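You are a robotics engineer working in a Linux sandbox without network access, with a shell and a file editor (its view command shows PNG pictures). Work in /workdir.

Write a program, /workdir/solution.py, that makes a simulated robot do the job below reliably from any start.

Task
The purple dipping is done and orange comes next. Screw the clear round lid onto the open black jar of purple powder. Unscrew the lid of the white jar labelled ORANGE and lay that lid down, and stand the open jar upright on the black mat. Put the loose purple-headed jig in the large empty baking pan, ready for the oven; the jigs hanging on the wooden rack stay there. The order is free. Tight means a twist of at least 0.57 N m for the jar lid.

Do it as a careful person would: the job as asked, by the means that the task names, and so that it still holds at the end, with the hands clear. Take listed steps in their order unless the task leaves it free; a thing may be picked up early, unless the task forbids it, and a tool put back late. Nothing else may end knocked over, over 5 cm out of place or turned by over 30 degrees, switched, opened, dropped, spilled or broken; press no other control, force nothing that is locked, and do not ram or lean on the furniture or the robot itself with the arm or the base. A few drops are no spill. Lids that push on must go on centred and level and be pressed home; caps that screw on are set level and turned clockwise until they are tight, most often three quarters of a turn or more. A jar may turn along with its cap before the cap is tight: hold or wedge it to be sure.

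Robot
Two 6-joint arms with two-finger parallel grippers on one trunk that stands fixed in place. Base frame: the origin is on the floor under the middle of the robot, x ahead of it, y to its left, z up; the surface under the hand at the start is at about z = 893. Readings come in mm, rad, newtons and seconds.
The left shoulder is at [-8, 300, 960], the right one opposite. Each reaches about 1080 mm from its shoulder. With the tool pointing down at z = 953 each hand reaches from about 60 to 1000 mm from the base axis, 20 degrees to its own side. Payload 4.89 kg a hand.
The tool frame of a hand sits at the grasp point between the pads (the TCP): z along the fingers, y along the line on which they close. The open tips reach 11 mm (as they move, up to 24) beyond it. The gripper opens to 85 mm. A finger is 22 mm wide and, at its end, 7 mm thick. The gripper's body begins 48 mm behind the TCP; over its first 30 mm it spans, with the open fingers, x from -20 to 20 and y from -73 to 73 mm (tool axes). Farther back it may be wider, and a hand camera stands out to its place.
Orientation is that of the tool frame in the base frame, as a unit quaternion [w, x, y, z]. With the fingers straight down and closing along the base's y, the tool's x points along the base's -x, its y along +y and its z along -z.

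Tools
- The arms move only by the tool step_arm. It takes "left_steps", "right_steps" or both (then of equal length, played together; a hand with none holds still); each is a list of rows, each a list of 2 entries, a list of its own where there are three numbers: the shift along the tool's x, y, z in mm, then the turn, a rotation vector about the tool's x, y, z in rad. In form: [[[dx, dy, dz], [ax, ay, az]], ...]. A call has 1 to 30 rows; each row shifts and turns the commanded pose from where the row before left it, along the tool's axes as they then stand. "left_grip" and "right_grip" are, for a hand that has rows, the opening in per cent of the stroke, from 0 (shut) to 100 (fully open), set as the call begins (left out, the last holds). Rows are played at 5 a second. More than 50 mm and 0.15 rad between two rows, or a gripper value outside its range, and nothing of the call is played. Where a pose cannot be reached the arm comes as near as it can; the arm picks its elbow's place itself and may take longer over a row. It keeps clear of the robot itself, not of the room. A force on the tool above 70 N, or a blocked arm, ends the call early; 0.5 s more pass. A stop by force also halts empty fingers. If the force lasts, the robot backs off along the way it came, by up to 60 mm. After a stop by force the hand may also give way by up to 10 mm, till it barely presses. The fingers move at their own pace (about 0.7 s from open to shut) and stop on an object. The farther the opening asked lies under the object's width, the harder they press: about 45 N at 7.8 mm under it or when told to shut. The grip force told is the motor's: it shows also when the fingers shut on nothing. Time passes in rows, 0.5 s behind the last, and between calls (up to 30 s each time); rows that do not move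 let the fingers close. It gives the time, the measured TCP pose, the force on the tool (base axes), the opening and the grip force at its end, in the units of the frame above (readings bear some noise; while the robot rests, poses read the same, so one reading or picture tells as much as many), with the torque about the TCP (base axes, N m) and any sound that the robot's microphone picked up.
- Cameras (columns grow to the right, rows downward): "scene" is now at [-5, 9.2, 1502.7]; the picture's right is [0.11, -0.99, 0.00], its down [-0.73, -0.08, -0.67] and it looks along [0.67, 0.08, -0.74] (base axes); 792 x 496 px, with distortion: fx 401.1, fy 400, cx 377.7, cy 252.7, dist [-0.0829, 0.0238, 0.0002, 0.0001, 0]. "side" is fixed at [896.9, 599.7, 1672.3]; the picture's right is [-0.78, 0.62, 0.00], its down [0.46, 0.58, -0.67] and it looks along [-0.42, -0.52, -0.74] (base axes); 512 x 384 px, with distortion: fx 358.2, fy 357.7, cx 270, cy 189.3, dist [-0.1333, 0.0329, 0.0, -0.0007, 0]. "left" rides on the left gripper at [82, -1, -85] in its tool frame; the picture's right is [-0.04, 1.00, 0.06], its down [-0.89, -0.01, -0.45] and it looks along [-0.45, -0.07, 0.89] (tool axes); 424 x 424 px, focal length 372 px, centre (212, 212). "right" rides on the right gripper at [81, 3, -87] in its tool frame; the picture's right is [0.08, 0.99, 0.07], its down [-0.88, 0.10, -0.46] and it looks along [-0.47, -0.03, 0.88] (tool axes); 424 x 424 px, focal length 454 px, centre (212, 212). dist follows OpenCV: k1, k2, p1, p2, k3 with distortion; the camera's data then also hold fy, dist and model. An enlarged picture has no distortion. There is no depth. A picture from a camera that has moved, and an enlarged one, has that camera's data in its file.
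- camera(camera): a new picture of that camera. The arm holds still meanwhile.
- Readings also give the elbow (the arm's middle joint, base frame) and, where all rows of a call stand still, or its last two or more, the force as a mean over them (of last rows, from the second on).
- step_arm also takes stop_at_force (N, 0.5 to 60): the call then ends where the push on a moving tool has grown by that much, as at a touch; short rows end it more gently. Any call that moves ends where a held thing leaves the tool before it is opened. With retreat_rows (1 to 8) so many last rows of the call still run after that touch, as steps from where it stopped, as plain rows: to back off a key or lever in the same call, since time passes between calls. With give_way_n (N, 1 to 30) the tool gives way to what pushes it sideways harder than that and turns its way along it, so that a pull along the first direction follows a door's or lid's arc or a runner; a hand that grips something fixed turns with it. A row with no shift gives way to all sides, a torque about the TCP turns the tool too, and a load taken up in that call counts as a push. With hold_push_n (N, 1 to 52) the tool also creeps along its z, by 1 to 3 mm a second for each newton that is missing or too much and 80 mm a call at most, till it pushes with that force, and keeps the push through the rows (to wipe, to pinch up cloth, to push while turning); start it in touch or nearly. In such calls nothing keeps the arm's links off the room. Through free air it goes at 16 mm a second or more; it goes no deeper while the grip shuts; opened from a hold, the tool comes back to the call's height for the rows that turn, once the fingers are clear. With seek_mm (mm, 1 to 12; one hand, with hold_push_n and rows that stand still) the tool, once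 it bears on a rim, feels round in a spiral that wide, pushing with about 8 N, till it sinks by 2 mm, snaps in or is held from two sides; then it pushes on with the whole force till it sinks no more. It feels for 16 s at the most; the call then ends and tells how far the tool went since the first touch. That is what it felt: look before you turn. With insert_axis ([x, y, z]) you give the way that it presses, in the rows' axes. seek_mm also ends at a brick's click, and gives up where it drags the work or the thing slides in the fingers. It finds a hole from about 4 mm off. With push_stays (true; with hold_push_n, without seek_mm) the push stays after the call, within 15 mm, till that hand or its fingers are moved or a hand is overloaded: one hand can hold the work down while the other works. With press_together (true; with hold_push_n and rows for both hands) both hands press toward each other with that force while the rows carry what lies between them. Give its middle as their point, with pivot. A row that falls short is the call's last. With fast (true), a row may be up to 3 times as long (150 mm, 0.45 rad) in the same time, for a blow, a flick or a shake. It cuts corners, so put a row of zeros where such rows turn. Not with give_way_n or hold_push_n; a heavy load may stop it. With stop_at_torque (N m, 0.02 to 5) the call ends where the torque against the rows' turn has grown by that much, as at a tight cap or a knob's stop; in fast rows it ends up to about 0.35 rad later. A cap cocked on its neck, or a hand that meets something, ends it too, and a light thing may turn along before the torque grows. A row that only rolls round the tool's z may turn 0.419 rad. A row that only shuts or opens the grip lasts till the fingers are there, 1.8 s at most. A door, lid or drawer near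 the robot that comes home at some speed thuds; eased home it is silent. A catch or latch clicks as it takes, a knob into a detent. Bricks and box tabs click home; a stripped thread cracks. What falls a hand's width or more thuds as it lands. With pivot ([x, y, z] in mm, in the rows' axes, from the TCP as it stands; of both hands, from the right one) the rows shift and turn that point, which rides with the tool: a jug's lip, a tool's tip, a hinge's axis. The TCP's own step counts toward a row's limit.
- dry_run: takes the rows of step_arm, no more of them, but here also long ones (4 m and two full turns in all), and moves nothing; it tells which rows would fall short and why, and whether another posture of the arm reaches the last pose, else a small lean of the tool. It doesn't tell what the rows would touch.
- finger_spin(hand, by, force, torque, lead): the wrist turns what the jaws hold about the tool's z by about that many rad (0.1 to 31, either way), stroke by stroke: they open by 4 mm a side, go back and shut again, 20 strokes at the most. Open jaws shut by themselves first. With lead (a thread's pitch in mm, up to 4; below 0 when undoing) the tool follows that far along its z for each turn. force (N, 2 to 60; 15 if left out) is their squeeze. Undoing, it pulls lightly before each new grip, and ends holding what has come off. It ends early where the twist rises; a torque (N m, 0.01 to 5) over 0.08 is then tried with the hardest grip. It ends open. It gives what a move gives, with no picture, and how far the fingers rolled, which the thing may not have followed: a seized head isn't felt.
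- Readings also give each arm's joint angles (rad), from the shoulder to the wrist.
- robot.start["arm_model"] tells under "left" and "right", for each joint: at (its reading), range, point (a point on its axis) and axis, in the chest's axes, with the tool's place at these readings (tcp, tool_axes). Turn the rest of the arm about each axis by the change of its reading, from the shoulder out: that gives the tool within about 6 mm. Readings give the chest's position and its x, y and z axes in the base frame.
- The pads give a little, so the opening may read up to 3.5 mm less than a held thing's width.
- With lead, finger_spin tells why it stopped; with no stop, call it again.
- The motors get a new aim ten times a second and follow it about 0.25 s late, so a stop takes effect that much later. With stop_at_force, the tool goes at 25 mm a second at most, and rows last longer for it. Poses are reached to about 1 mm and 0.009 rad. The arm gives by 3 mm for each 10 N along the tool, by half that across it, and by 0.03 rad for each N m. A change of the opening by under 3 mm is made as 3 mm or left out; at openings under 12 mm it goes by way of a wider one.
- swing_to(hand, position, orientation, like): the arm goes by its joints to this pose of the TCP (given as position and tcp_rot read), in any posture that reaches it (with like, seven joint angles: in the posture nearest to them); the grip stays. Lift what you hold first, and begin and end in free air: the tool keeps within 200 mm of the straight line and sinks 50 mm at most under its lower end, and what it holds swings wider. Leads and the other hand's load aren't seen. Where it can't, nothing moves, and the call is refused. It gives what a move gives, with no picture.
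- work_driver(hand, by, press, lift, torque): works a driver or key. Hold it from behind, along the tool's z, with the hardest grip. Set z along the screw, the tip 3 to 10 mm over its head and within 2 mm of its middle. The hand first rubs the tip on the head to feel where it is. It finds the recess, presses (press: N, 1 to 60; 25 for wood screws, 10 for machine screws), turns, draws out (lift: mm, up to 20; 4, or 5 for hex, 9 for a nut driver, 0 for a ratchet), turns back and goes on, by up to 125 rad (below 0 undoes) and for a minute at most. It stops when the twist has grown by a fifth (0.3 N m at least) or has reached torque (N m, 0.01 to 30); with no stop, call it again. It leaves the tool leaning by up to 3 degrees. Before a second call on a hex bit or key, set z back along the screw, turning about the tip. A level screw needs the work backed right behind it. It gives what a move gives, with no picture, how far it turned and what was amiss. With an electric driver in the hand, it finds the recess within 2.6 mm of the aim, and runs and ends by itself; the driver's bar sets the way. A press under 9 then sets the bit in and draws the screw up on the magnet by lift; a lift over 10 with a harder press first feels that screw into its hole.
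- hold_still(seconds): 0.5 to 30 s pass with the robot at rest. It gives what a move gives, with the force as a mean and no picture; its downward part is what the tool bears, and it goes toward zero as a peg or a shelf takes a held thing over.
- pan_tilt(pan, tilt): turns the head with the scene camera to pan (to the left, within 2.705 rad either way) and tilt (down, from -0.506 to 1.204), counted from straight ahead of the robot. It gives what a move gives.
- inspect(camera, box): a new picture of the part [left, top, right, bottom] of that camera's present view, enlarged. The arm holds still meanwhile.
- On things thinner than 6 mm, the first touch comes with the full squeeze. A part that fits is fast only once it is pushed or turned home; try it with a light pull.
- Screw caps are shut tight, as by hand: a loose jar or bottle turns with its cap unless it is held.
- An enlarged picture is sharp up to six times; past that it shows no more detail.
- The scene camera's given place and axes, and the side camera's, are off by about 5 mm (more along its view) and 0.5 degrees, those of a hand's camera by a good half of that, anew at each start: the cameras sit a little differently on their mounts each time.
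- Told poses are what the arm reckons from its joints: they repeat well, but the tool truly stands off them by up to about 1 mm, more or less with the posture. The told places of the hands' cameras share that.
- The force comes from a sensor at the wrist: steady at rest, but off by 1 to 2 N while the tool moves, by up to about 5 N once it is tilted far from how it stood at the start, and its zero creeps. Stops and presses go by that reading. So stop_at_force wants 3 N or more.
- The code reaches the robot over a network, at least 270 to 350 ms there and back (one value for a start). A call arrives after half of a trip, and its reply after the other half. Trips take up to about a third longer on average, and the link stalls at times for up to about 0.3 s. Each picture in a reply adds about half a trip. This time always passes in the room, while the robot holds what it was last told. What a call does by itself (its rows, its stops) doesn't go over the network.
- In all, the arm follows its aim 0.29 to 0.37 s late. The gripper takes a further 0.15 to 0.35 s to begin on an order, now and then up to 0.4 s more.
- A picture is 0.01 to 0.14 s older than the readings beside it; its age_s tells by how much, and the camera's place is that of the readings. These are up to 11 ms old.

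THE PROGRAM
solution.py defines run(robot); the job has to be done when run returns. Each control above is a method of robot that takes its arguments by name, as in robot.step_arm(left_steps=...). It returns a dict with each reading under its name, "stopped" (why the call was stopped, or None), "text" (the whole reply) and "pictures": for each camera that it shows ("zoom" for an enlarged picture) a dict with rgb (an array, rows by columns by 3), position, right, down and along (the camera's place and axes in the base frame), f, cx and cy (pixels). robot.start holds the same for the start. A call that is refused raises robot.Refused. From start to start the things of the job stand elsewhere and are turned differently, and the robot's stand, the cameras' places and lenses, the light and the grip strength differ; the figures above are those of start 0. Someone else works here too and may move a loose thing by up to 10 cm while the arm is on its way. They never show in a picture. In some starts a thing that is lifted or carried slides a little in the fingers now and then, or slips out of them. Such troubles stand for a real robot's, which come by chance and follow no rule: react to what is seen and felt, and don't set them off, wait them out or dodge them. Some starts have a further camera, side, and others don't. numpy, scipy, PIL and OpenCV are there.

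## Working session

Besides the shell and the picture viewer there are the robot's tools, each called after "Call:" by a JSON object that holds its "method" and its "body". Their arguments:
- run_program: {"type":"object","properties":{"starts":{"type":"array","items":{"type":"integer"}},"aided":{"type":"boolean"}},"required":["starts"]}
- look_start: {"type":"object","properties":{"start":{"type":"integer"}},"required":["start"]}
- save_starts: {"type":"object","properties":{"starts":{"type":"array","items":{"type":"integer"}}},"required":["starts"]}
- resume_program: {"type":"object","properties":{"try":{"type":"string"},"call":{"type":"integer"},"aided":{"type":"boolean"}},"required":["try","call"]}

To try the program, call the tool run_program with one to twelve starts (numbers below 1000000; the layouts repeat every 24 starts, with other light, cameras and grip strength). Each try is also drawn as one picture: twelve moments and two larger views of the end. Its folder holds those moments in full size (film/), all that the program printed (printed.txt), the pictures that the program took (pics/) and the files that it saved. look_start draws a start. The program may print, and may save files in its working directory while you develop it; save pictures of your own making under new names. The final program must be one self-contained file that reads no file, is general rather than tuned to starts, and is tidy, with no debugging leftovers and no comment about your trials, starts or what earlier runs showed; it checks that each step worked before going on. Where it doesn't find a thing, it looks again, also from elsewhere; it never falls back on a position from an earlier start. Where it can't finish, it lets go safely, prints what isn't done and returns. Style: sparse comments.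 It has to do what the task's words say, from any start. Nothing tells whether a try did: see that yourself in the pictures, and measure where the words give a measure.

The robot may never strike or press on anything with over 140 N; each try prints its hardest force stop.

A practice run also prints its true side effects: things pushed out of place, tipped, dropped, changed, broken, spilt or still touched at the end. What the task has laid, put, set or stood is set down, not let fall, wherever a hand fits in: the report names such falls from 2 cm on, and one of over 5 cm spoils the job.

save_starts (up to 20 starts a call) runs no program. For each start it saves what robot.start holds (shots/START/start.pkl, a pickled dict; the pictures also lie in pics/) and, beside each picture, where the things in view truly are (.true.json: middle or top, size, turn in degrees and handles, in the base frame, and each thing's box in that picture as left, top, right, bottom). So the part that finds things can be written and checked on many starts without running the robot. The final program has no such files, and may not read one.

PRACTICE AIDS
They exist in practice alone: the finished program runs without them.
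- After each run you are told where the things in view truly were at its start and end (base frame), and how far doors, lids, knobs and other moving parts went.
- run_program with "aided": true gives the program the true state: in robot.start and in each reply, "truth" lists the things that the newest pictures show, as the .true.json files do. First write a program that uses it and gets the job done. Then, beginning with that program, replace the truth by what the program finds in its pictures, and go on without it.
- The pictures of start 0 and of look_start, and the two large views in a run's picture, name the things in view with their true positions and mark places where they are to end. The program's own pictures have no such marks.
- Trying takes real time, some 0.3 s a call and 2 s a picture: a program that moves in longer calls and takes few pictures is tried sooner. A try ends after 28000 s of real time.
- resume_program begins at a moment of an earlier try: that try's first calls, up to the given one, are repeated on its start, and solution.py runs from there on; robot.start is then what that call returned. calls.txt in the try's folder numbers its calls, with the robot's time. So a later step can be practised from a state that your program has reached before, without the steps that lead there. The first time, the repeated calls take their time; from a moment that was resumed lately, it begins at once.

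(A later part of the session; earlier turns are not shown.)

View /workdir/view/a.png

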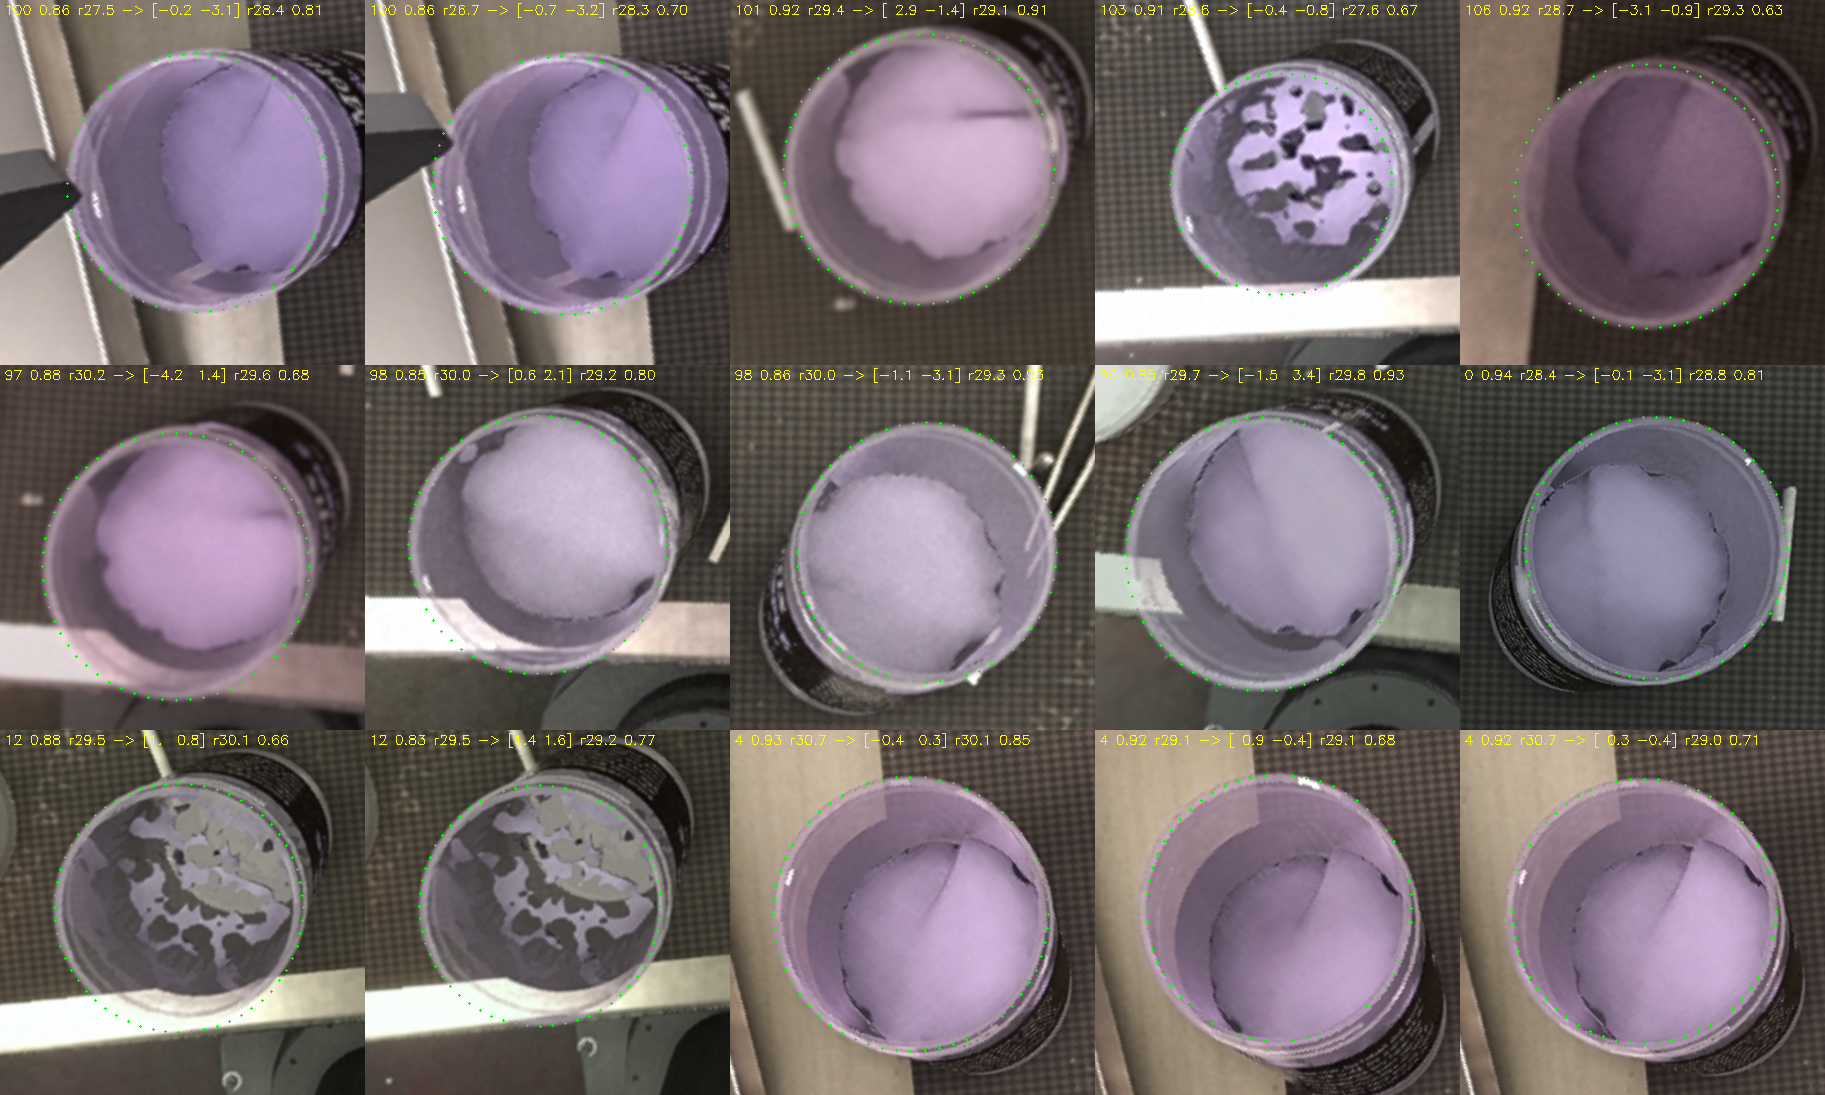

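Call:
{"method": "run_program", "body": {"starts": [0,6,7]}}

```text
start 0: the program ran to its end; ended at 207 s after 96 calls; force stops 0; side effects: jar purple/cap is still touched; picture: runs/012_start0/film.png
truly, at the start (base frame, mm): powder paint jar middle [523.0, -172.0, 930.0], turned 94.0 degrees; powder paint jar middle [591.0, -389.0, 928.0], turned -175.0 degrees; black bench mat top [616.0, -109.0, 895.0], turned 178.0 degrees; freshly painted jig middle [704.0, -356.0, 898.0], turned 179.0 degrees; baking pan middle [562.0, 284.0, 901.0], turned 6.0 degrees; jar lid middle [591.0, -389.0, 960.0], turned -175.0 degrees; jar lid middle [505.0, -41.0, 901.0], turned 178.0 degrees; tweezers leg middle [518.0, -316.0, 900.0], turned to -0.0 degrees (shut 0.0, open 4.0); long tweezers middle [529.0, -310.0, 900.0], turned -11.0 degrees; spare masking pin middle [547.0, -278.0, 897.0], turned -99.0 degrees; spare masking pin middle [538.0, -237.0, 897.0], turned -96.0 degrees; spare masking pin middle [520.0, -125.0, 897.0], turned -75.0 degrees; ball jig middle [610.0, -80.0, 899.0], turned -138.0 degrees; ball jig middle [644.0, -78.0, 899.0], turned -176.0 degrees; bench mat middle [616.0, -110.0, 894.0], turned 178.0 degrees; foam-lined jig box lid middle [708.0, -60.0, 918.0], turned to -0.0 degrees (shut 0.0, open 150.0)
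truly, at the end (base frame, mm): powder paint jar middle [523.0, -171.0, 930.0], turned 93.0 degrees; powder paint jar middle [591.0, -389.0, 928.0], turned -175.0 degrees; black bench mat top [616.0, -109.0, 895.0], turned 178.0 degrees; freshly painted jig middle [704.0, -356.0, 898.0], turned 179.0 degrees; baking pan middle [562.0, 284.0, 901.0], turned 6.0 degrees; jar lid middle [523.0, -172.0, 965.0], turned 178.0 degrees; spare masking pin middle [520.0, -125.0, 897.0], turned -75.0 degrees; spare masking pin middle [538.0, -237.0, 897.0], turned -96.0 degrees; spare masking pin middle [547.0, -278.0, 897.0], turned -99.0 degrees; bench mat middle [616.0, -110.0, 894.0], turned 178.0 degrees; ball jig middle [610.0, -80.0, 899.0], turned -138.0 degrees; long tweezers middle [529.0, -310.0, 900.0], turned -11.0 degrees; ball jig middle [644.0, -78.0, 899.0], turned -176.0 degrees; tweezers leg middle [518.0, -316.0, 900.0], turned to -0.0 degrees (shut 0.0, open 4.0); flat parts box lid middle [705.0, -265.0, 912.0], turned to -0.0 degrees (shut 0.0, open 150.0); flat parts box middle [704.0, -262.0, 901.0], turned -149.0 degrees
truly, parts that move: tweezers leg turns from 0 (shut) to 4 (open) degrees: -0 at the start, -0 to -0 on the way, -0 at the end; foam-lined jig box lid turns from 0 (shut) to 150 (open) degrees: -0 at the start, -0 to -0 on the way, -0 at the end; flat parts box lid turns from 0 (shut) to 150 (open) degrees: -0 at the start, -0 to -0 on the way, -0 at the end; forceps handle turns from 0 (shut) to 30 (open) degrees: -0 at the start, -0 to -0 on the way, -0 at the end; fan switch turns from 0 (shut) to 50 (open) degrees: -0 at the start, -0 to -0 on the way, -0 at the end
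x gap 65.3 [(-2.1, -0.0), (-2.1, -0.0), (-1.4, -0.2), (-1.1, -0.2), (-0.5, -6.2), (-0.3, -6.2), (0.6, -5.9), (0.7, -6.3), (0.8, -6.2), (1.3, -0.0), (1.6, -0.2), (1.8, -0.1), (2.2, -0.1)]
y gap 65.3 [(-2.2, -6.2), (-1.8, -6.2), (-1.6, -6.1), (-1.3, -6.2), (-0.9, -6.1), (-0.6, -6.2), (-0.2, -6.1), (-0.0, -6.1), (1.1, -6.3), (1.5, -6.3), (1.6, -6.2), (1.8, -6.1), (2.5, -6.0)]

start 6: the program ran to its end; ended at 217 s after 95 calls; force stops 0; side effects: jar purple/cap is still touched; picture: runs/012_start6/film.png
truly, at the start (base frame, mm): powder paint jar middle [598.0, 161.0, 786.0], turned 92.0 degrees; powder paint jar middle [698.0, -222.0, 784.0], turned -167.0 degrees; black bench mat top [652.0, 37.0, 756.0], turned -174.0 degrees; freshly painted jig middle [760.0, -167.0, 758.0], turned -173.0 degrees; baking pan middle [538.0, 401.0, 760.0], turned -83.0 degrees; left oven door middle [819.0, -381.0, 901.0], turned to 0.0 degrees (shut 0.0, open 105.0); jig with eyes middle [750.0, -478.0, 1047.0], turned 157.0 degrees; jar lid middle [698.0, -222.0, 812.0], turned -167.0 degrees; jig with eyes middle [708.0, -578.0, 1047.0], turned 157.0 degrees; powder paint jar middle [960.0, -378.0, 1067.0], turned -162.0 degrees; jar lid middle [960.0, -378.0, 1095.0], turned -162.0 degrees; skirted bass jig middle [951.0, -378.0, 1120.0], turned -174.0 degrees; wooden jig rack middle [692.0, -604.0, 967.0], turned -113.0 degrees; right oven door middle [840.0, -575.0, 901.0], turned to 0.0 degrees (shut 0.0, open 105.0); tweezers leg middle [580.0, -144.0, 760.0], turned to -0.0 degrees (shut 0.0, open 4.0); long tweezers middle [588.0, -135.0, 759.0], turned 10.0 degrees
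truly, at the end (base frame, mm): powder paint jar middle [598.0, 161.0, 786.0], turned 92.0 degrees; powder paint jar middle [698.0, -222.0, 784.0], turned -167.0 degrees; black bench mat top [652.0, 37.0, 756.0], turned -174.0 degrees; freshly painted jig middle [760.0, -167.0, 758.0], turned -173.0 degrees; baking pan middle [538.0, 401.0, 760.0], turned -83.0 degrees; jar lid middle [598.0, 160.0, 816.0], turned -174.0 degrees; ball jig middle [643.0, 61.0, 758.0], turned -130.0 degrees; ball jig middle [673.0, 66.0, 758.0], turned -168.0 degrees; foam-lined jig box lid middle [725.0, 90.0, 775.0], turned to -0.0 degrees (shut 0.0, open 150.0); bench mat middle [653.0, 35.0, 754.0], turned -173.0 degrees; hard foam pad middle [725.0, 94.0, 764.0], turned -173.0 degrees; foam-lined jig box middle [723.0, 111.0, 763.0], turned -173.0 degrees; spare masking pin middle [572.0, 11.0, 757.0], turned -66.0 degrees; spare masking pin middle [601.0, -84.0, 757.0], turned -88.0 degrees; heavy ball jig middle [804.0, 326.0, 760.0], turned -127.0 degrees; spare masking pin middle [614.0, -118.0, 757.0], turned -90.0 degrees
truly, parts that move: left oven door turns from 0 (shut) to 105 (open) degrees: 0 at the start, 0 to 0 on the way, 0 at the end; right oven door turns from 0 (shut) to 105 (open) degrees: 0 at the start, 0 to 0 on the way, 0 at the end; tweezers leg turns from 0 (shut) to 4 (open) degrees: -0 at the start, -0 to -0 on the way, -0 at the end; forceps handle turns from 0 (shut) to 30 (open) degrees: -0 at the start, -0 to -0 on the way, -0 at the end; fan switch turns from 0 (shut) to 50 (open) degrees: -0 at the start, -0 to -0 on the way, -0 at the end; foam-lined jig box lid turns from 0 (shut) to 150 (open) degrees: -0 at the start, -0 to -0 on the way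, -0 at the end; flat parts box lid turns from 0 (shut) to 150 (open) degrees: -0 at the start, -0 to -0 on the way, -0 at the end
x gap 57.1 [(-2.8, -0.2), (-1.6, -0.0), (-1.5, -0.3), (-1.1, -0.1), (-1.0, -0.0), (-0.9, -5.6), (0.2, -5.5), (0.2, -5.3), (0.6, -0.3), (1.1, -0.3), (1.6, -0.4), (1.7, -0.4), (2.7, -0.3)]
y gap 57.1 [(-3.1, -5.7), (-2.0, -5.3), (-1.2, -5.5), (-1.1, -5.2), (-0.5, -5.6), (-0.1, -5.5), (0.1, -5.5), (0.6, -5.3), (0.9, -5.6), (1.1, -5.7), (2.3, -5.6), (2.6, -5.6), (3.0, -5.3)]

start 7: the program ran to its end; ended at 213 s after 96 calls; force stops 0; side effects: jar purple/cap is still touched; picture: runs/012_start7/film.png
truly, at the start (base frame, mm): powder paint jar middle [551.0, -56.0, 874.0], turned -170.0 degrees; powder paint jar middle [671.0, -267.0, 871.0], turned -176.0 degrees; black bench mat top [658.0, 7.0, 843.0], turned -178.0 degrees; freshly painted jig middle [753.0, -203.0, 845.0], turned -177.0 degrees; baking pan middle [551.0, 407.0, 848.0], turned 150.0 degrees; jar lid middle [671.0, -267.0, 900.0], turned -176.0 degrees; jig with eyes middle [722.0, -519.0, 1167.0], turned 153.0 degrees; left oven door middle [799.0, -425.0, 1004.0], turned to 0.0 degrees (shut 0.0, open 105.0); jar lid middle [556.0, 59.0, 848.0], turned -178.0 degrees; jig with eyes middle [674.0, -616.0, 1167.0], turned 153.0 degrees; tweezers leg middle [574.0, -170.0, 847.0], turned to -0.0 degrees (shut 0.0, open 4.0); long tweezers middle [582.0, -162.0, 847.0], turned 6.0 degrees; spare masking pin middle [576.0, -14.0, 844.0], turned -70.0 degrees; ball jig middle [651.0, 32.0, 846.0], turned -134.0 degrees; ball jig middle [681.0, 36.0, 846.0], turned -172.0 degrees; bench mat middle [658.0, 5.0, 842.0], turned -177.0 degrees
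truly, at the end (base frame, mm): powder paint jar middle [551.0, -57.0, 874.0], turned -169.0 degrees; powder paint jar middle [671.0, -267.0, 871.0], turned -176.0 degrees; black bench mat top [658.0, 7.0, 843.0], turned -178.0 degrees; freshly painted jig middle [753.0, -203.0, 845.0], turned -177.0 degrees; baking pan middle [551.0, 407.0, 848.0], turned 150.0 degrees; jar lid middle [551.0, -57.0, 904.0], turned -178.0 degrees; spare masking pin middle [576.0, -14.0, 844.0], turned -70.0 degrees; spare masking pin middle [599.0, -111.0, 844.0], turned -91.0 degrees; long tweezers middle [582.0, -162.0, 847.0], turned 6.0 degrees; spare masking pin middle [610.0, -147.0, 844.0], turned -94.0 degrees; tweezers leg middle [574.0, -170.0, 847.0], turned to -0.0 degrees (shut 0.0, open 4.0); bench mat middle [658.0, 6.0, 842.0], turned -177.0 degrees; ball jig middle [651.0, 32.0, 846.0], turned -134.0 degrees; ball jig middle [681.0, 36.0, 846.0], turned -172.0 degrees; flat parts box lid middle [748.0, -124.0, 859.0], turned to -0.0 degrees (shut 0.0, open 150.0); flat parts box middle [746.0, -122.0, 849.0], turned -144.0 degrees
truly, parts that move: left oven door turns from 0 (shut) to 105 (open) degrees: 0 at the start, 0 to 0 on the way, 0 at the end; tweezers leg turns from 0 (shut) to 4 (open) degrees: -0 at the start, -0 to -0 on the way, -0 at the end; flat parts box lid turns from 0 (shut) to 150 (open) degrees: -0 at the start, -0 to -0 on the way, -0 at the end; extinguisher strap turns from 0 (shut) to 110 (open) degrees: 0 at the start, 0 to 0 on the way, 0 at the end; forceps handle turns from 0 (shut) to 30 (open) degrees: -0 at the start, -0 to -0 on the way, -0 at the end; foam-lined jig box lid turns from 0 (shut) to 150 (open) degrees: -0 at the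 start, -0 to -0 on the way, -0 at the end
x gap 57.7 [(-2.4, -0.1), (-1.7, -0.2), (-1.6, -0.2), (-1.0, -5.4), (-0.7, -5.4), (-0.2, -5.4), (-0.1, -5.4), (0.2, -0.8), (0.6, -5.4), (0.9, -5.3), (1.5, -0.4), (1.8, -0.5), (2.2, -0.4)]
y gap 57.7 [(-2.4, -5.4), (-2.2, -5.6), (-1.7, -5.8), (-1.4, -5.6), (-0.9, -5.5), (-0.5, -5.7), (-0.1, -5.5), (0.2, -5.3), (0.9, -5.6), (1.0, -5.6), (1.4, -5.7), (2.1, -5.5), (2.8, -5.3)]
```

```bash
cd /workdir && cat build.sh && wc -l src/* && cat src/1_base.py
```

```text
#!/bin/bash
cd /workdir; cat src/[0-9]*.py > solution.py
[ "$1" = dev ] && cat dev/trace.py >> solution.py
python3 -c "import solution"
  192 src/1_base.py
  177 src/2_vision.py
  157 src/3_arm.py
  238 src/4_job.py
  288 src/5_steps.py
 1052 total
"""Shuts the purple jar, opens the orange jar on the mat and lays the purple jig in the baking pan.

Lengths are in mm, angles in rad, places in the base frame.
"""
from dataclasses import dataclass, replace
from itertools import islice

import cv2
import numpy as np
from scipy import ndimage, optimize
from scipy.sparse.csgraph import dijkstra
from scipy.spatial.transform import Rotation

DEG = np.pi / 180
UP = np.array([0.0, 0.0, 1.0])
DOWNWARD = 90 * DEG
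HOLD_DIP = 24 * DEG
STROKE = 28 * DEG
TIGHT = 0.9  # N m, with a margin over the 0.57 asked

# First guesses; the true sizes are seen and felt.
JAR_HEIGHT = 66.0
LID_HEIGHT = 11.0
JIG_LENGTH = 55.0

TRAVEL_HEIGHT = 125.0
CARRY_HEIGHT = 34.0


class Setback(Exception):
    """A step did not work out."""


# Geometry

def turn(axis, angle):
    return cv2.Rodrigues(np.asarray(axis, float) * angle)[0]


def rotvec(matrix):
    return Rotation.from_matrix(matrix).as_rotvec()


def heading(angle):
    return np.array([np.cos(angle), np.sin(angle), 0.0])


def bearing(v):
    return np.arctan2(v[1], v[0])


def wrap(angle):
    return (angle + np.pi) % (2 * np.pi) - np.pi


def apart(a, b):
    return np.linalg.norm(np.asarray(a)[..., :2] - np.asarray(b)[..., :2], axis=-1)


def at_height(p, z):
    return np.array([p[0], p[1], z], float)


@dataclass
class Disc:
    centre: np.ndarray
    radius: float
    score: float = 0.0

    def seen_at(self, pic, z):
        """The disc on level z that looks the same in the picture."""
        eye = np.asarray(pic["position"])
        scale = (z - eye[2]) / (self.centre[2] - eye[2])
        return Disc(eye + scale * (self.centre - eye), scale * self.radius, self.score)


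@dataclass
class Jig:
    centre: np.ndarray
    hook: float
    score: float = 0.0


@dataclass
class Rect:
    centre: np.ndarray
    half: np.ndarray
    angle: float
    score: float = 0.0

    def depth(self, points):
        """How far the points lie inside the edge."""
        local = (np.asarray(points)[..., :2] - self.centre[:2]) @ turn(UP, self.angle)[:2, :2]
        return (self.half - np.abs(local)).min(-1)

    def point(self, a, b):
        return self.centre + turn(UP, self.angle) @ [a, b, 0.0]


def route(start, goal, discs, margin, allowed):
    """The shortest way that keeps `margin` off the discs; None if there is none."""
    circles = [(d.centre, min(d.radius + margin, apart(d.centre, start) - 2, apart(d.centre, goal) - 2))
               for d in discs]
    corners = [centre + (radius + 8) * heading(angle)
               for centre, radius in circles for angle in np.arange(0, 360, 20) * DEG]
    nodes = np.array([p[:2] for p in [start, goal, *filter(allowed, corners)]])
    legs = nodes[None] - nodes[:, None]
    lengths = np.linalg.norm(legs, axis=-1) + 0.01
    clear = np.ones(lengths.shape, bool)
    for centre, radius in circles:
        share = np.clip(((centre[:2] - nodes[:, None]) * legs).sum(-1) / lengths ** 2, 0, 1)
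        clear &= apart(nodes[:, None] + share[..., None] * legs, centre) > radius
    distances, onward = dijkstra(lengths * clear, indices=1, return_predecessors=True)
    if np.isinf(distances[0]):
        return None
    way = [0]
    while way[-1] != 1:
        way.append(onward[way[-1]])
    return nodes[way]


# Pictures

def project(pic, points):
    d = np.asarray(points, float) - pic["position"]
    depth = np.maximum(d @ pic["along"], 1.0)
    x, y = d @ pic["right"] / depth, d @ pic["down"] / depth
    if pic.get("dist") is not None:
        k1, k2, p1, p2, k3 = pic["dist"]
        r2 = np.minimum(x * x + y * y, 3.0)
        s = 1 + r2 * (k1 + r2 * (k2 + r2 * k3))
        x, y = (x * s + 2 * p1 * x * y + p2 * (r2 + 2 * x * x),
                y * s + 2 * p2 * x * y + p1 * (r2 + 2 * y * y))
    return np.stack([pic["f"] * x + pic["cx"], pic.get("fy", pic["f"]) * y + pic["cy"]], -1)


def colours_at(pic, points):
    """Colours of a grid of points, and which of them are in the picture."""
    uv = (project(pic, points) - 0.5).astype(np.float32)
    rows, cols = pic["rgb"].shape[:2]
    seen = (uv >= 0).all(-1) & (uv[..., 0] <= cols - 1) & (uv[..., 1] <= rows - 1)
    rgb = cv2.remap(np.asarray(pic["rgb"], np.float32), uv, None, cv2.INTER_LINEAR,
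                    borderMode=cv2.BORDER_REPLICATE)
    return rgb, seen


def balanced(pic, rgb):
    """Logarithms of colours, counted from the picture's commonest colour."""
    return np.log(rgb + 12.0) - np.median(np.log(pic["rgb"][::4, ::4] + 12.0), axis=(0, 1))


def blur(image, sigma):
    return cv2.GaussianBlur(np.asarray(image, np.float32), (0, 0), sigma)


class Plan:
    """A picture redrawn on a level plane: rows run along its x, columns along its y."""

    def __init__(self, pic, centre, half, cell, angle=0.0):
        self.pic, self.cell = pic, cell
        self.centre = np.array(centre, float)
        self.axes = turn(UP, angle)[:, :2]
        self.middle = np.round(np.broadcast_to(half, 2) / cell).astype(int)
        self.points = self.place(np.moveaxis(np.indices(2 * self.middle + 1), 0, -1))
        self.rgb, self.seen = colours_at(pic, self.points)

    def place(self, index):
        return self.centre + (np.asarray(index) - self.middle) * self.cell @ self.axes.T

    def read(self, image, points):
        index = (np.asarray(points) - self.centre) @ self.axes / self.cell + self.middle
        return ndimage.map_coordinates(np.asarray(image, np.float32), np.moveaxis(index, -1, 0),
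                                       order=1, mode="nearest")

    def log_rgb(self, sigma):
        return balanced(self.pic, blur(self.rgb, sigma / self.cell))

    def light(self, sigma):
        return self.log_rgb(sigma).mean(-1)

    def morph(self, image, operation, width):
        size = int(width / self.cell) // 2 * 2 + 1
        kernel = cv2.getStructuringElement(cv2.MORPH_ELLIPSE, (size, size))
        return cv2.morphologyEx(np.asarray(image, np.float32), operation, kernel)

    def edges(self, sigma, weak):
        """Edge directions as complex doubled angles; their length nears one well above `weak`."""
        gx, gy = np.gradient(self.log_rgb(sigma), self.cell, axis=(0, 1))
        field = ((gx + 1j * gy) ** 2).mean(-1)
        return field / (np.abs(field) + weak ** 2) * self.seen
```

```bash
cd /workdir && cat src/2_vision.py
```

```text
# Finding things

def bench_height(pics, lowest, highest):
    """The level on which the pictures agree best."""
    def agreement(z):
        views = []
        for pic in pics:
            plan = Plan(pic, [640, 0, z], (260, 520), 2.5)
            slope = np.hypot(*np.gradient(plan.light(2.5)))
            slope = slope / (slope + 0.05)
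            views.append((blur(slope, 1.5) - blur(slope, 6), plan.seen))
        total = 0.0
        for i, (a, seen_a) in enumerate(views):
            for b, seen_b in views[:i]:
                both = seen_a & seen_b
                total += (a * b)[both].sum() / (np.linalg.norm(a[both]) * np.linalg.norm(b[both]) + 20)
        return total

    rough = max(np.arange(lowest, highest, 8.0), key=agreement)
    return max(rough + np.arange(-6.0, 7.0, 2.0), key=agreement)


def outline_scores(plan, field, outline, directions):
    """How well an outline (complex offsets) centred on each cell matches the edge field."""
    rows, cols = (np.round(part / plan.cell).astype(int) for part in (outline.real, outline.imag))
    half = max(np.abs(rows).max(), np.abs(cols).max())
    kernel = np.zeros((2 * half + 1,) * 2, complex)
    np.add.at(kernel, (rows + half, cols + half), directions / len(outline))
    return sum(cv2.filter2D(part(field).astype(np.float32), -1, part(kernel).astype(np.float32),
                            borderType=cv2.BORDER_CONSTANT) for part in (np.real, np.imag))


def rect_outline(a, b, angle):
    t = np.linspace(-0.9, 0.9, 80)
    points = np.r_[a + 1j * b * t, -a + 1j * b * t, a * t + 1j * b, a * t - 1j * b]
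    return points * np.exp(1j * angle), np.repeat([1, -1, 1j, -1j], len(t)) * np.exp(1j * angle)


def fit_rect(plan, field, power, halves, angles):
    """The rectangle that best follows a field of outward normals raised to `power`."""
    soft = blur(field.real, 1.3) + 1j * blur(field.imag, 1.3)
    guesses = []
    for angle in angles:
        for a, b in halves:
            outline, normals = rect_outline(a, b, angle)
            scores = outline_scores(plan, soft, outline, normals ** power)
            peak = np.unravel_index(scores.argmax(), scores.shape)
            guesses.append((scores[peak], *plan.place(peak)[:2], a, b, 100 * angle))

    def misfit(v, image):
        outline, normals = rect_outline(v[2], v[3], v[4] / 100)
        points = np.c_[v[0] + outline.real, v[1] + outline.imag, np.zeros(len(outline))]
        values = plan.read(image.real, points) + 1j * plan.read(image.imag, points)
        return -(values * np.conj(normals ** power)).real.mean()

    fits = [optimize.minimize(misfit, guess[1:], args=(soft,), method="Nelder-Mead", options={
        "initial_simplex": guess[1:] + np.r_[np.zeros((1, 5)), 4 * np.eye(5)], "xatol": 0.2})
        for guess in sorted(guesses)[-4:]]
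    v = min(fits, key=lambda fit: fit.fun).x
    return Rect(at_height(v, plan.centre[2]), v[2:4], v[4] / 100, -misfit(v, field))


def find_mat(pic, z):
    plan = Plan(pic, [660, -30, z], (350, 520), 3.0)
    gx, gy = np.gradient(plan.light(2.0), plan.cell)
    field = (gx + 1j * gy) / (np.hypot(gx, gy) + 0.015) * plan.seen
    halves = [(a, a * ratio) for a in np.arange(146, 196, 6) for ratio in (1.2, 1.24, 1.28, 1.32, 1.36)]
    mat = fit_rect(plan, field, 1, halves, np.arange(-15, 16, 2.5) * DEG)
    return mat if mat.score > 0.35 else None


def find_pans(pic, around, half):
    plan = Plan(pic, around, half, 2.5)
    halves = [(a, a * ratio) for a in np.arange(116, 158, 6) for ratio in (0.66, 0.7, 0.74)]
    pan = fit_rect(plan, plan.edges(2.0, 0.03), 2, halves, np.arange(0, 180, 4) * DEG)
    return [pan] if pan.score > 0.5 else []


def find_discs(plan, radii, least):
    field = plan.edges(0.9 * plan.cell, 0.012)
    ring = np.exp(1j * np.linspace(0, 2 * np.pi, 360, endpoint=False))
    scores = np.stack([outline_scores(plan, field, r * ring, ring ** 2) for r in radii])
    best = scores.max(0)
    peaks = np.argwhere((best == ndimage.maximum_filter(best, int(24 / plan.cell))) & (best > least))
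    discs = [Disc(plan.place(i), radii[scores[:, i[0], i[1]].argmax()], best[tuple(i)]) for i in peaks]
    return sorted(discs, key=lambda disc: -disc.score)


def fit_far_edge(pic, disc):
    """Refines a disc on the side away from the camera, where no wall confuses its outline."""
    angles = bearing(disc.centre - pic["position"]) + np.linspace(-100, 100, 101) * DEG
    rays = np.c_[np.cos(angles), np.sin(angles), np.zeros(len(angles))]
    offsets = np.arange(-80, 81) * 0.1
    rgb, seen = colours_at(pic, disc.centre + rays[:, None] * (disc.radius + offsets)[:, None])
    slope = ndimage.gaussian_filter(np.sqrt(rgb), (0.7, 3, 0), order=(0, 1, 0), mode="nearest")
    strength = np.sqrt(np.linalg.norm(slope, axis=-1)) * seen
    basis = np.c_[rays[:, :2], np.ones(len(rays))]
    trials = np.mgrid[-3.6:3.7:0.3, -3.6:3.7:0.3, -2.1:2.8:0.3].reshape(3, -1).T
    columns = np.clip(np.round(trials @ basis.T * 10).astype(int) + 80, 0, 160)
    shift = trials[strength[np.arange(len(rays)), columns].sum(1).argmax()]
    near = np.abs(offsets - (basis @ shift)[:, None]) < 0.9
    edge = offsets[(strength * near).argmax(1)]
    for _ in range(8):
        weight = (strength * near).max(1) / (1 + ((edge - basis @ shift) / 0.25) ** 2)
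        shift = np.linalg.lstsq(basis * weight[:, None], edge * weight, rcond=None)[0]
    share = np.mean(np.abs(edge - basis @ shift) < 0.4)
    return Disc(disc.centre + at_height(shift, 0), disc.radius + shift[2], share)


def wall_colours(pic, disc):
    """Colours of the wall that a jar with this top would show to the camera."""
    angles = bearing(pic["position"] - disc.centre) + np.linspace(-80, 80, 41) * DEG
    ring = disc.centre + 0.9 * disc.radius * np.array([heading(angle) for angle in angles])
    return balanced(pic, colours_at(pic, ring[:, None] - np.arange(16, 54, 1.5)[:, None] * UP)[0])


def shows_orange(pic, disc):
    red, green, blue = np.moveaxis(wall_colours(pic, disc), -1, 0)
    return np.mean((red - green > 0.25) & (red - blue > 0.55)) > 0.003


def face_colours(pic, disc):
    plan = Plan(pic, disc.centre, disc.radius, 1.0)
    return plan.log_rgb(0.8)[apart(plan.points, disc.centre) < 0.85 * disc.radius]


def is_lid(pic, disc):
    dim, bright = np.percentile(face_colours(pic, disc).mean(-1), [10, 90])
    return disc.radius > 25.5 and dim > 0.1 and bright - dim < 0.22


def is_purple_mouth(pic, disc):
    colours = face_colours(pic, disc)
    red, green, blue = np.median(colours, 0)
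    dim, bright = np.percentile(colours.mean(-1), [10, 90])
    return (blue - green > 0.08 and red - green > -0.25 and bright - dim > 0.18
            and np.median(wall_colours(pic, disc)) < green - 0.15)


def find_tops(plan, test):
    return [disc for disc in find_discs(plan, np.arange(22, 39, 0.8), 0.66) if not test or test(plan.pic, disc)]


def find_jigs(plan):
    """Small purple blobs; the thin collar points from the head to the hook."""
    red, green, blue = np.moveaxis(plan.log_rgb(0.7), -1, 0)
    violet = np.clip(np.minimum(blue - green, 3 * (red - green) + 0.2), 0, None)
    violet = plan.morph(violet, cv2.MORPH_TOPHAT, 26) * plan.seen
    heads = blur(plan.morph(violet, cv2.MORPH_OPEN, 6), 2 / plan.cell)
    jigs = []
    for peak in np.argwhere((heads == ndimage.maximum_filter(heads, int(40 / plan.cell))) & (heads > 0.2)):
        strength = heads[tuple(peak)]
        labels = ndimage.label(np.maximum(violet, heads) > 0.5 * strength)[0]
        blob = ndimage.binary_fill_holes(labels == labels[tuple(peak)])
        thickness = ndimage.distance_transform_edt(blob) * plan.cell
        head = plan.points[thickness > 0.7 * thickness.max()].mean(0)
        points = plan.points[blob]
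        span = apart(points, head)
        if 3.5 < thickness.max() < 11 and span.max() < 30:
            collar = points[span > 0.85 * span.max()].mean(0)
            jigs.append(Jig(head, bearing(collar - head), strength))
    return sorted(jigs, key=lambda jig: -jig.score)


def free_room(plan, mat):
    """Distance from each cell to the nearest thing on the mat, or to its edge."""
    inside = (mat.depth(plan.points) > 0) & plan.seen
    light = plan.light(1.3)
    level = np.percentile(light[inside], 35)
    bare = inside & (np.abs(light - level) < 0.2)
    ground = (blur(light * bare, 25 / plan.cell) + 0.01 * level) / (blur(bare, 25 / plan.cell) + 0.01)
    taken = np.abs(light - ground) > 0.2
    labels, _ = ndimage.label(taken)
    taken &= np.bincount(labels.ravel())[labels] * plan.cell ** 2 > 60
    return ndimage.distance_transform_edt(inside & ~taken) * plan.cell
```

```bash
cd /workdir && cat src/3_arm.py
```

```text
# Arms

STILL = [[0.0, 0.0, 0.0], [0.0, 0.0, 0.0]]


def tool(azimuth, dip):
    """Tool axes with the fingers `dip` below level; pointing down, the camera stands out to `azimuth`."""
    z = np.cos(dip) * heading(azimuth) - np.sin(dip) * UP
    y = heading(azimuth - 90 * DEG)
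    return np.stack([np.cross(y, z), y, z], 1)


def tip_reach(opening):
    """How far the fingertips stand beyond the TCP."""
    return np.sqrt(57.15 ** 2 - (opening / 2 - 5.3) ** 2) - 32.4


def hand_balls(position, azimuth, dip, opening):
    """Centres and radii of balls that cover the hand."""
    finger = ((opening / 2 + 2, 5, 12), (opening / 2 + 10, -25, 16), (opening / 4 + 32, -60, 21))
    balls = np.array([(0, side * y, z, r) for y, z, r in finger for side in (-1, 1)]
                     + [(0, 0, -70, 25), (-40, 0, -102, 20), (0, 0, -125, 40), (0, 0, -180, 42), (0, 0, -242, 60)])
    return position + balls[:, :3] @ tool(azimuth, dip).T, balls[:, 3]


def gap_to_jars(centres, radii, jars):
    gaps = [np.hypot(np.maximum(apart(centres, jar.centre) - jar.radius, 0),
                     np.maximum(centres[:, 2] - jar.centre[2], 0)) - radii for jar in jars]
    return np.min(gaps, initial=100.0)


class Arm:
    def __init__(self, robot, readings, side):
        self.robot, self.readings, self.side = robot, readings, side
        self.outward = 1 if side == "left" else -1
        self.camera_error = np.zeros(3)
        model = readings["arm_model"][side]
        chest, origin = np.array(readings["chest axes"]), np.array(readings["chest position"])
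        self.rest, self.limits = np.array(model["at"]), np.array(model["range"]).T
        self.pivots, self.axes = np.array(model["point"]) @ chest + origin, np.array(model["axis"]) @ chest
        self.rest_pose = np.array(model["tcp"]) @ chest + origin, (np.array(model["tool_axes"]) @ chest).T

    def reading(self, name):
        return np.array(self.readings[f"{self.side}_{name}"], float)

    @property
    def position(self):
        return self.reading("position")

    @property
    def frame(self):
        return Rotation.from_quat(np.roll(self.reading("tcp_rot"), -1)).as_matrix()

    @property
    def azimuth(self):
        return (bearing(self.frame[:, 1]) + 90 * DEG) % (360 * DEG)

    @property
    def dip(self):
        return np.arctan2(-self.frame[2, 2], self.frame[2, 0])

    @property
    def opening(self):
        return float(self.reading("finger_gap"))

    @property
    def tips(self):
        return self.position[2] - tip_reach(self.opening)

    @property
    def holding(self):
        return self.opening > 2.5 and self.reading("finger_force") > 8

    def forward(self, joints):
        rot, shift, pivots, axes = np.eye(3), np.zeros(3), [], []
        for pivot, axis, angle in zip(self.pivots, self.axes, joints - self.rest):
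            pivots.append(rot @ pivot + shift)
            axes.append(rot @ axis)
            step = turn(axis, angle)
            shift, rot = shift + rot @ (pivot - step @ pivot), rot @ step
        return rot @ self.rest_pose[0] + shift, rot @ self.rest_pose[1], np.array(pivots), np.array(axes)

    def wrists_for(self, position, azimuth, dip):
        """Where the wrist joints lie in that pose; None if it is out of reach."""
        joints, frame = self.rest, tool(azimuth, dip)
        for _ in range(40):
            tcp, rot, pivots, axes = self.forward(joints)
            error = np.r_[(position - tcp) / 300, rotvec(frame @ rot.T)]
            if np.abs(error).max() < 2e-3:
                return pivots[4:6]
            jacobian = np.c_[np.cross(axes, tcp - pivots) / 300, axes].T * (self.limits[1] > self.limits[0])
            step = jacobian.T @ np.linalg.solve(jacobian @ jacobian.T + 1e-3 * np.eye(6), error)
            joints = np.clip(joints + step * min(1, 0.3 / np.abs(step).max()), *self.limits)
        return None

    def reaches(self, point):
        farther = point + 6 * heading(bearing(point - self.pivots[0])) + 50 * UP
        return self.wrists_for(farther, 180 * DEG, DOWNWARD) is not None

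    def play(self, rows, opening=None, **options):
        """Plays rows and tells why they were stopped, if they were."""
        if opening is not None:
            options[self.side + "_grip"] = float(np.clip(opening / 0.85, 0, 100))
        for first in range(0, len(rows), 30):
            self.readings.update(self.robot.step_arm(**{self.side + "_steps": rows[first:first + 30]}, **options))
            if self.readings["stopped"]:
                break
        return self.readings["stopped"]

    def rows(self, poses, stride=45.0, swing=0.14):
        """Rows through the poses, each given as (position, azimuth, dip)."""
        rows, last, frame = [], np.r_[self.position, self.azimuth, self.dip], self.frame
        for pose in poses:
            change = np.r_[pose] - last
            count = int(max(np.linalg.norm(change[:3]) / stride, np.linalg.norm(change[3:]) / swing)) + 1
            for _ in range(count):
                last = last + change / count
                after = tool(*last[3:])
                rows.append([(change[:3] / count @ frame).tolist(), rotvec(frame.T @ after).tolist()])
                frame = after
        return rows

    def follow(self, poses, opening=None, stride=45.0, slack=6.0, **options):
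        stopped = self.play(self.rows(poses, stride), opening, **options)
        if stopped or np.linalg.norm(self.position - poses[-1][0]) > slack:
            raise Setback(stopped or f"the {self.side} hand fell short")

    def at_level(self, z):
        return at_height(self.position, z), self.azimuth, DOWNWARD

    def grip(self, opening):
        stopped = self.play([STILL], opening)
        if stopped:
            raise Setback(stopped)

    def take(self, least, most):
        self.grip(0)
        if not (self.holding and least < self.opening < most):
            raise Setback(f"the {self.side} hand closed to {self.opening:.0f} mm")

    def touch(self, point, above, below):
        """Lowers the TCP toward `point`, gently from `above` it to `below` it, until the tool bears on something."""
        for height, stride in ((above, 5.0), (-below, 1.5)):
            goal = point + height * UP
            if goal[2] < self.position[2]:
                stopped = self.play(self.rows([(goal, self.azimuth, DOWNWARD)], stride), stop_at_force=4.5)
                if stopped and "force" not in stopped:
                    raise Setback(stopped)
                if stopped:
                    return True
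        return False

    def picture(self):
        pic = self.robot.camera(camera=self.side)["pictures"][self.side]
        return dict(pic, position=pic["position"] - self.frame @ self.camera_error)
```

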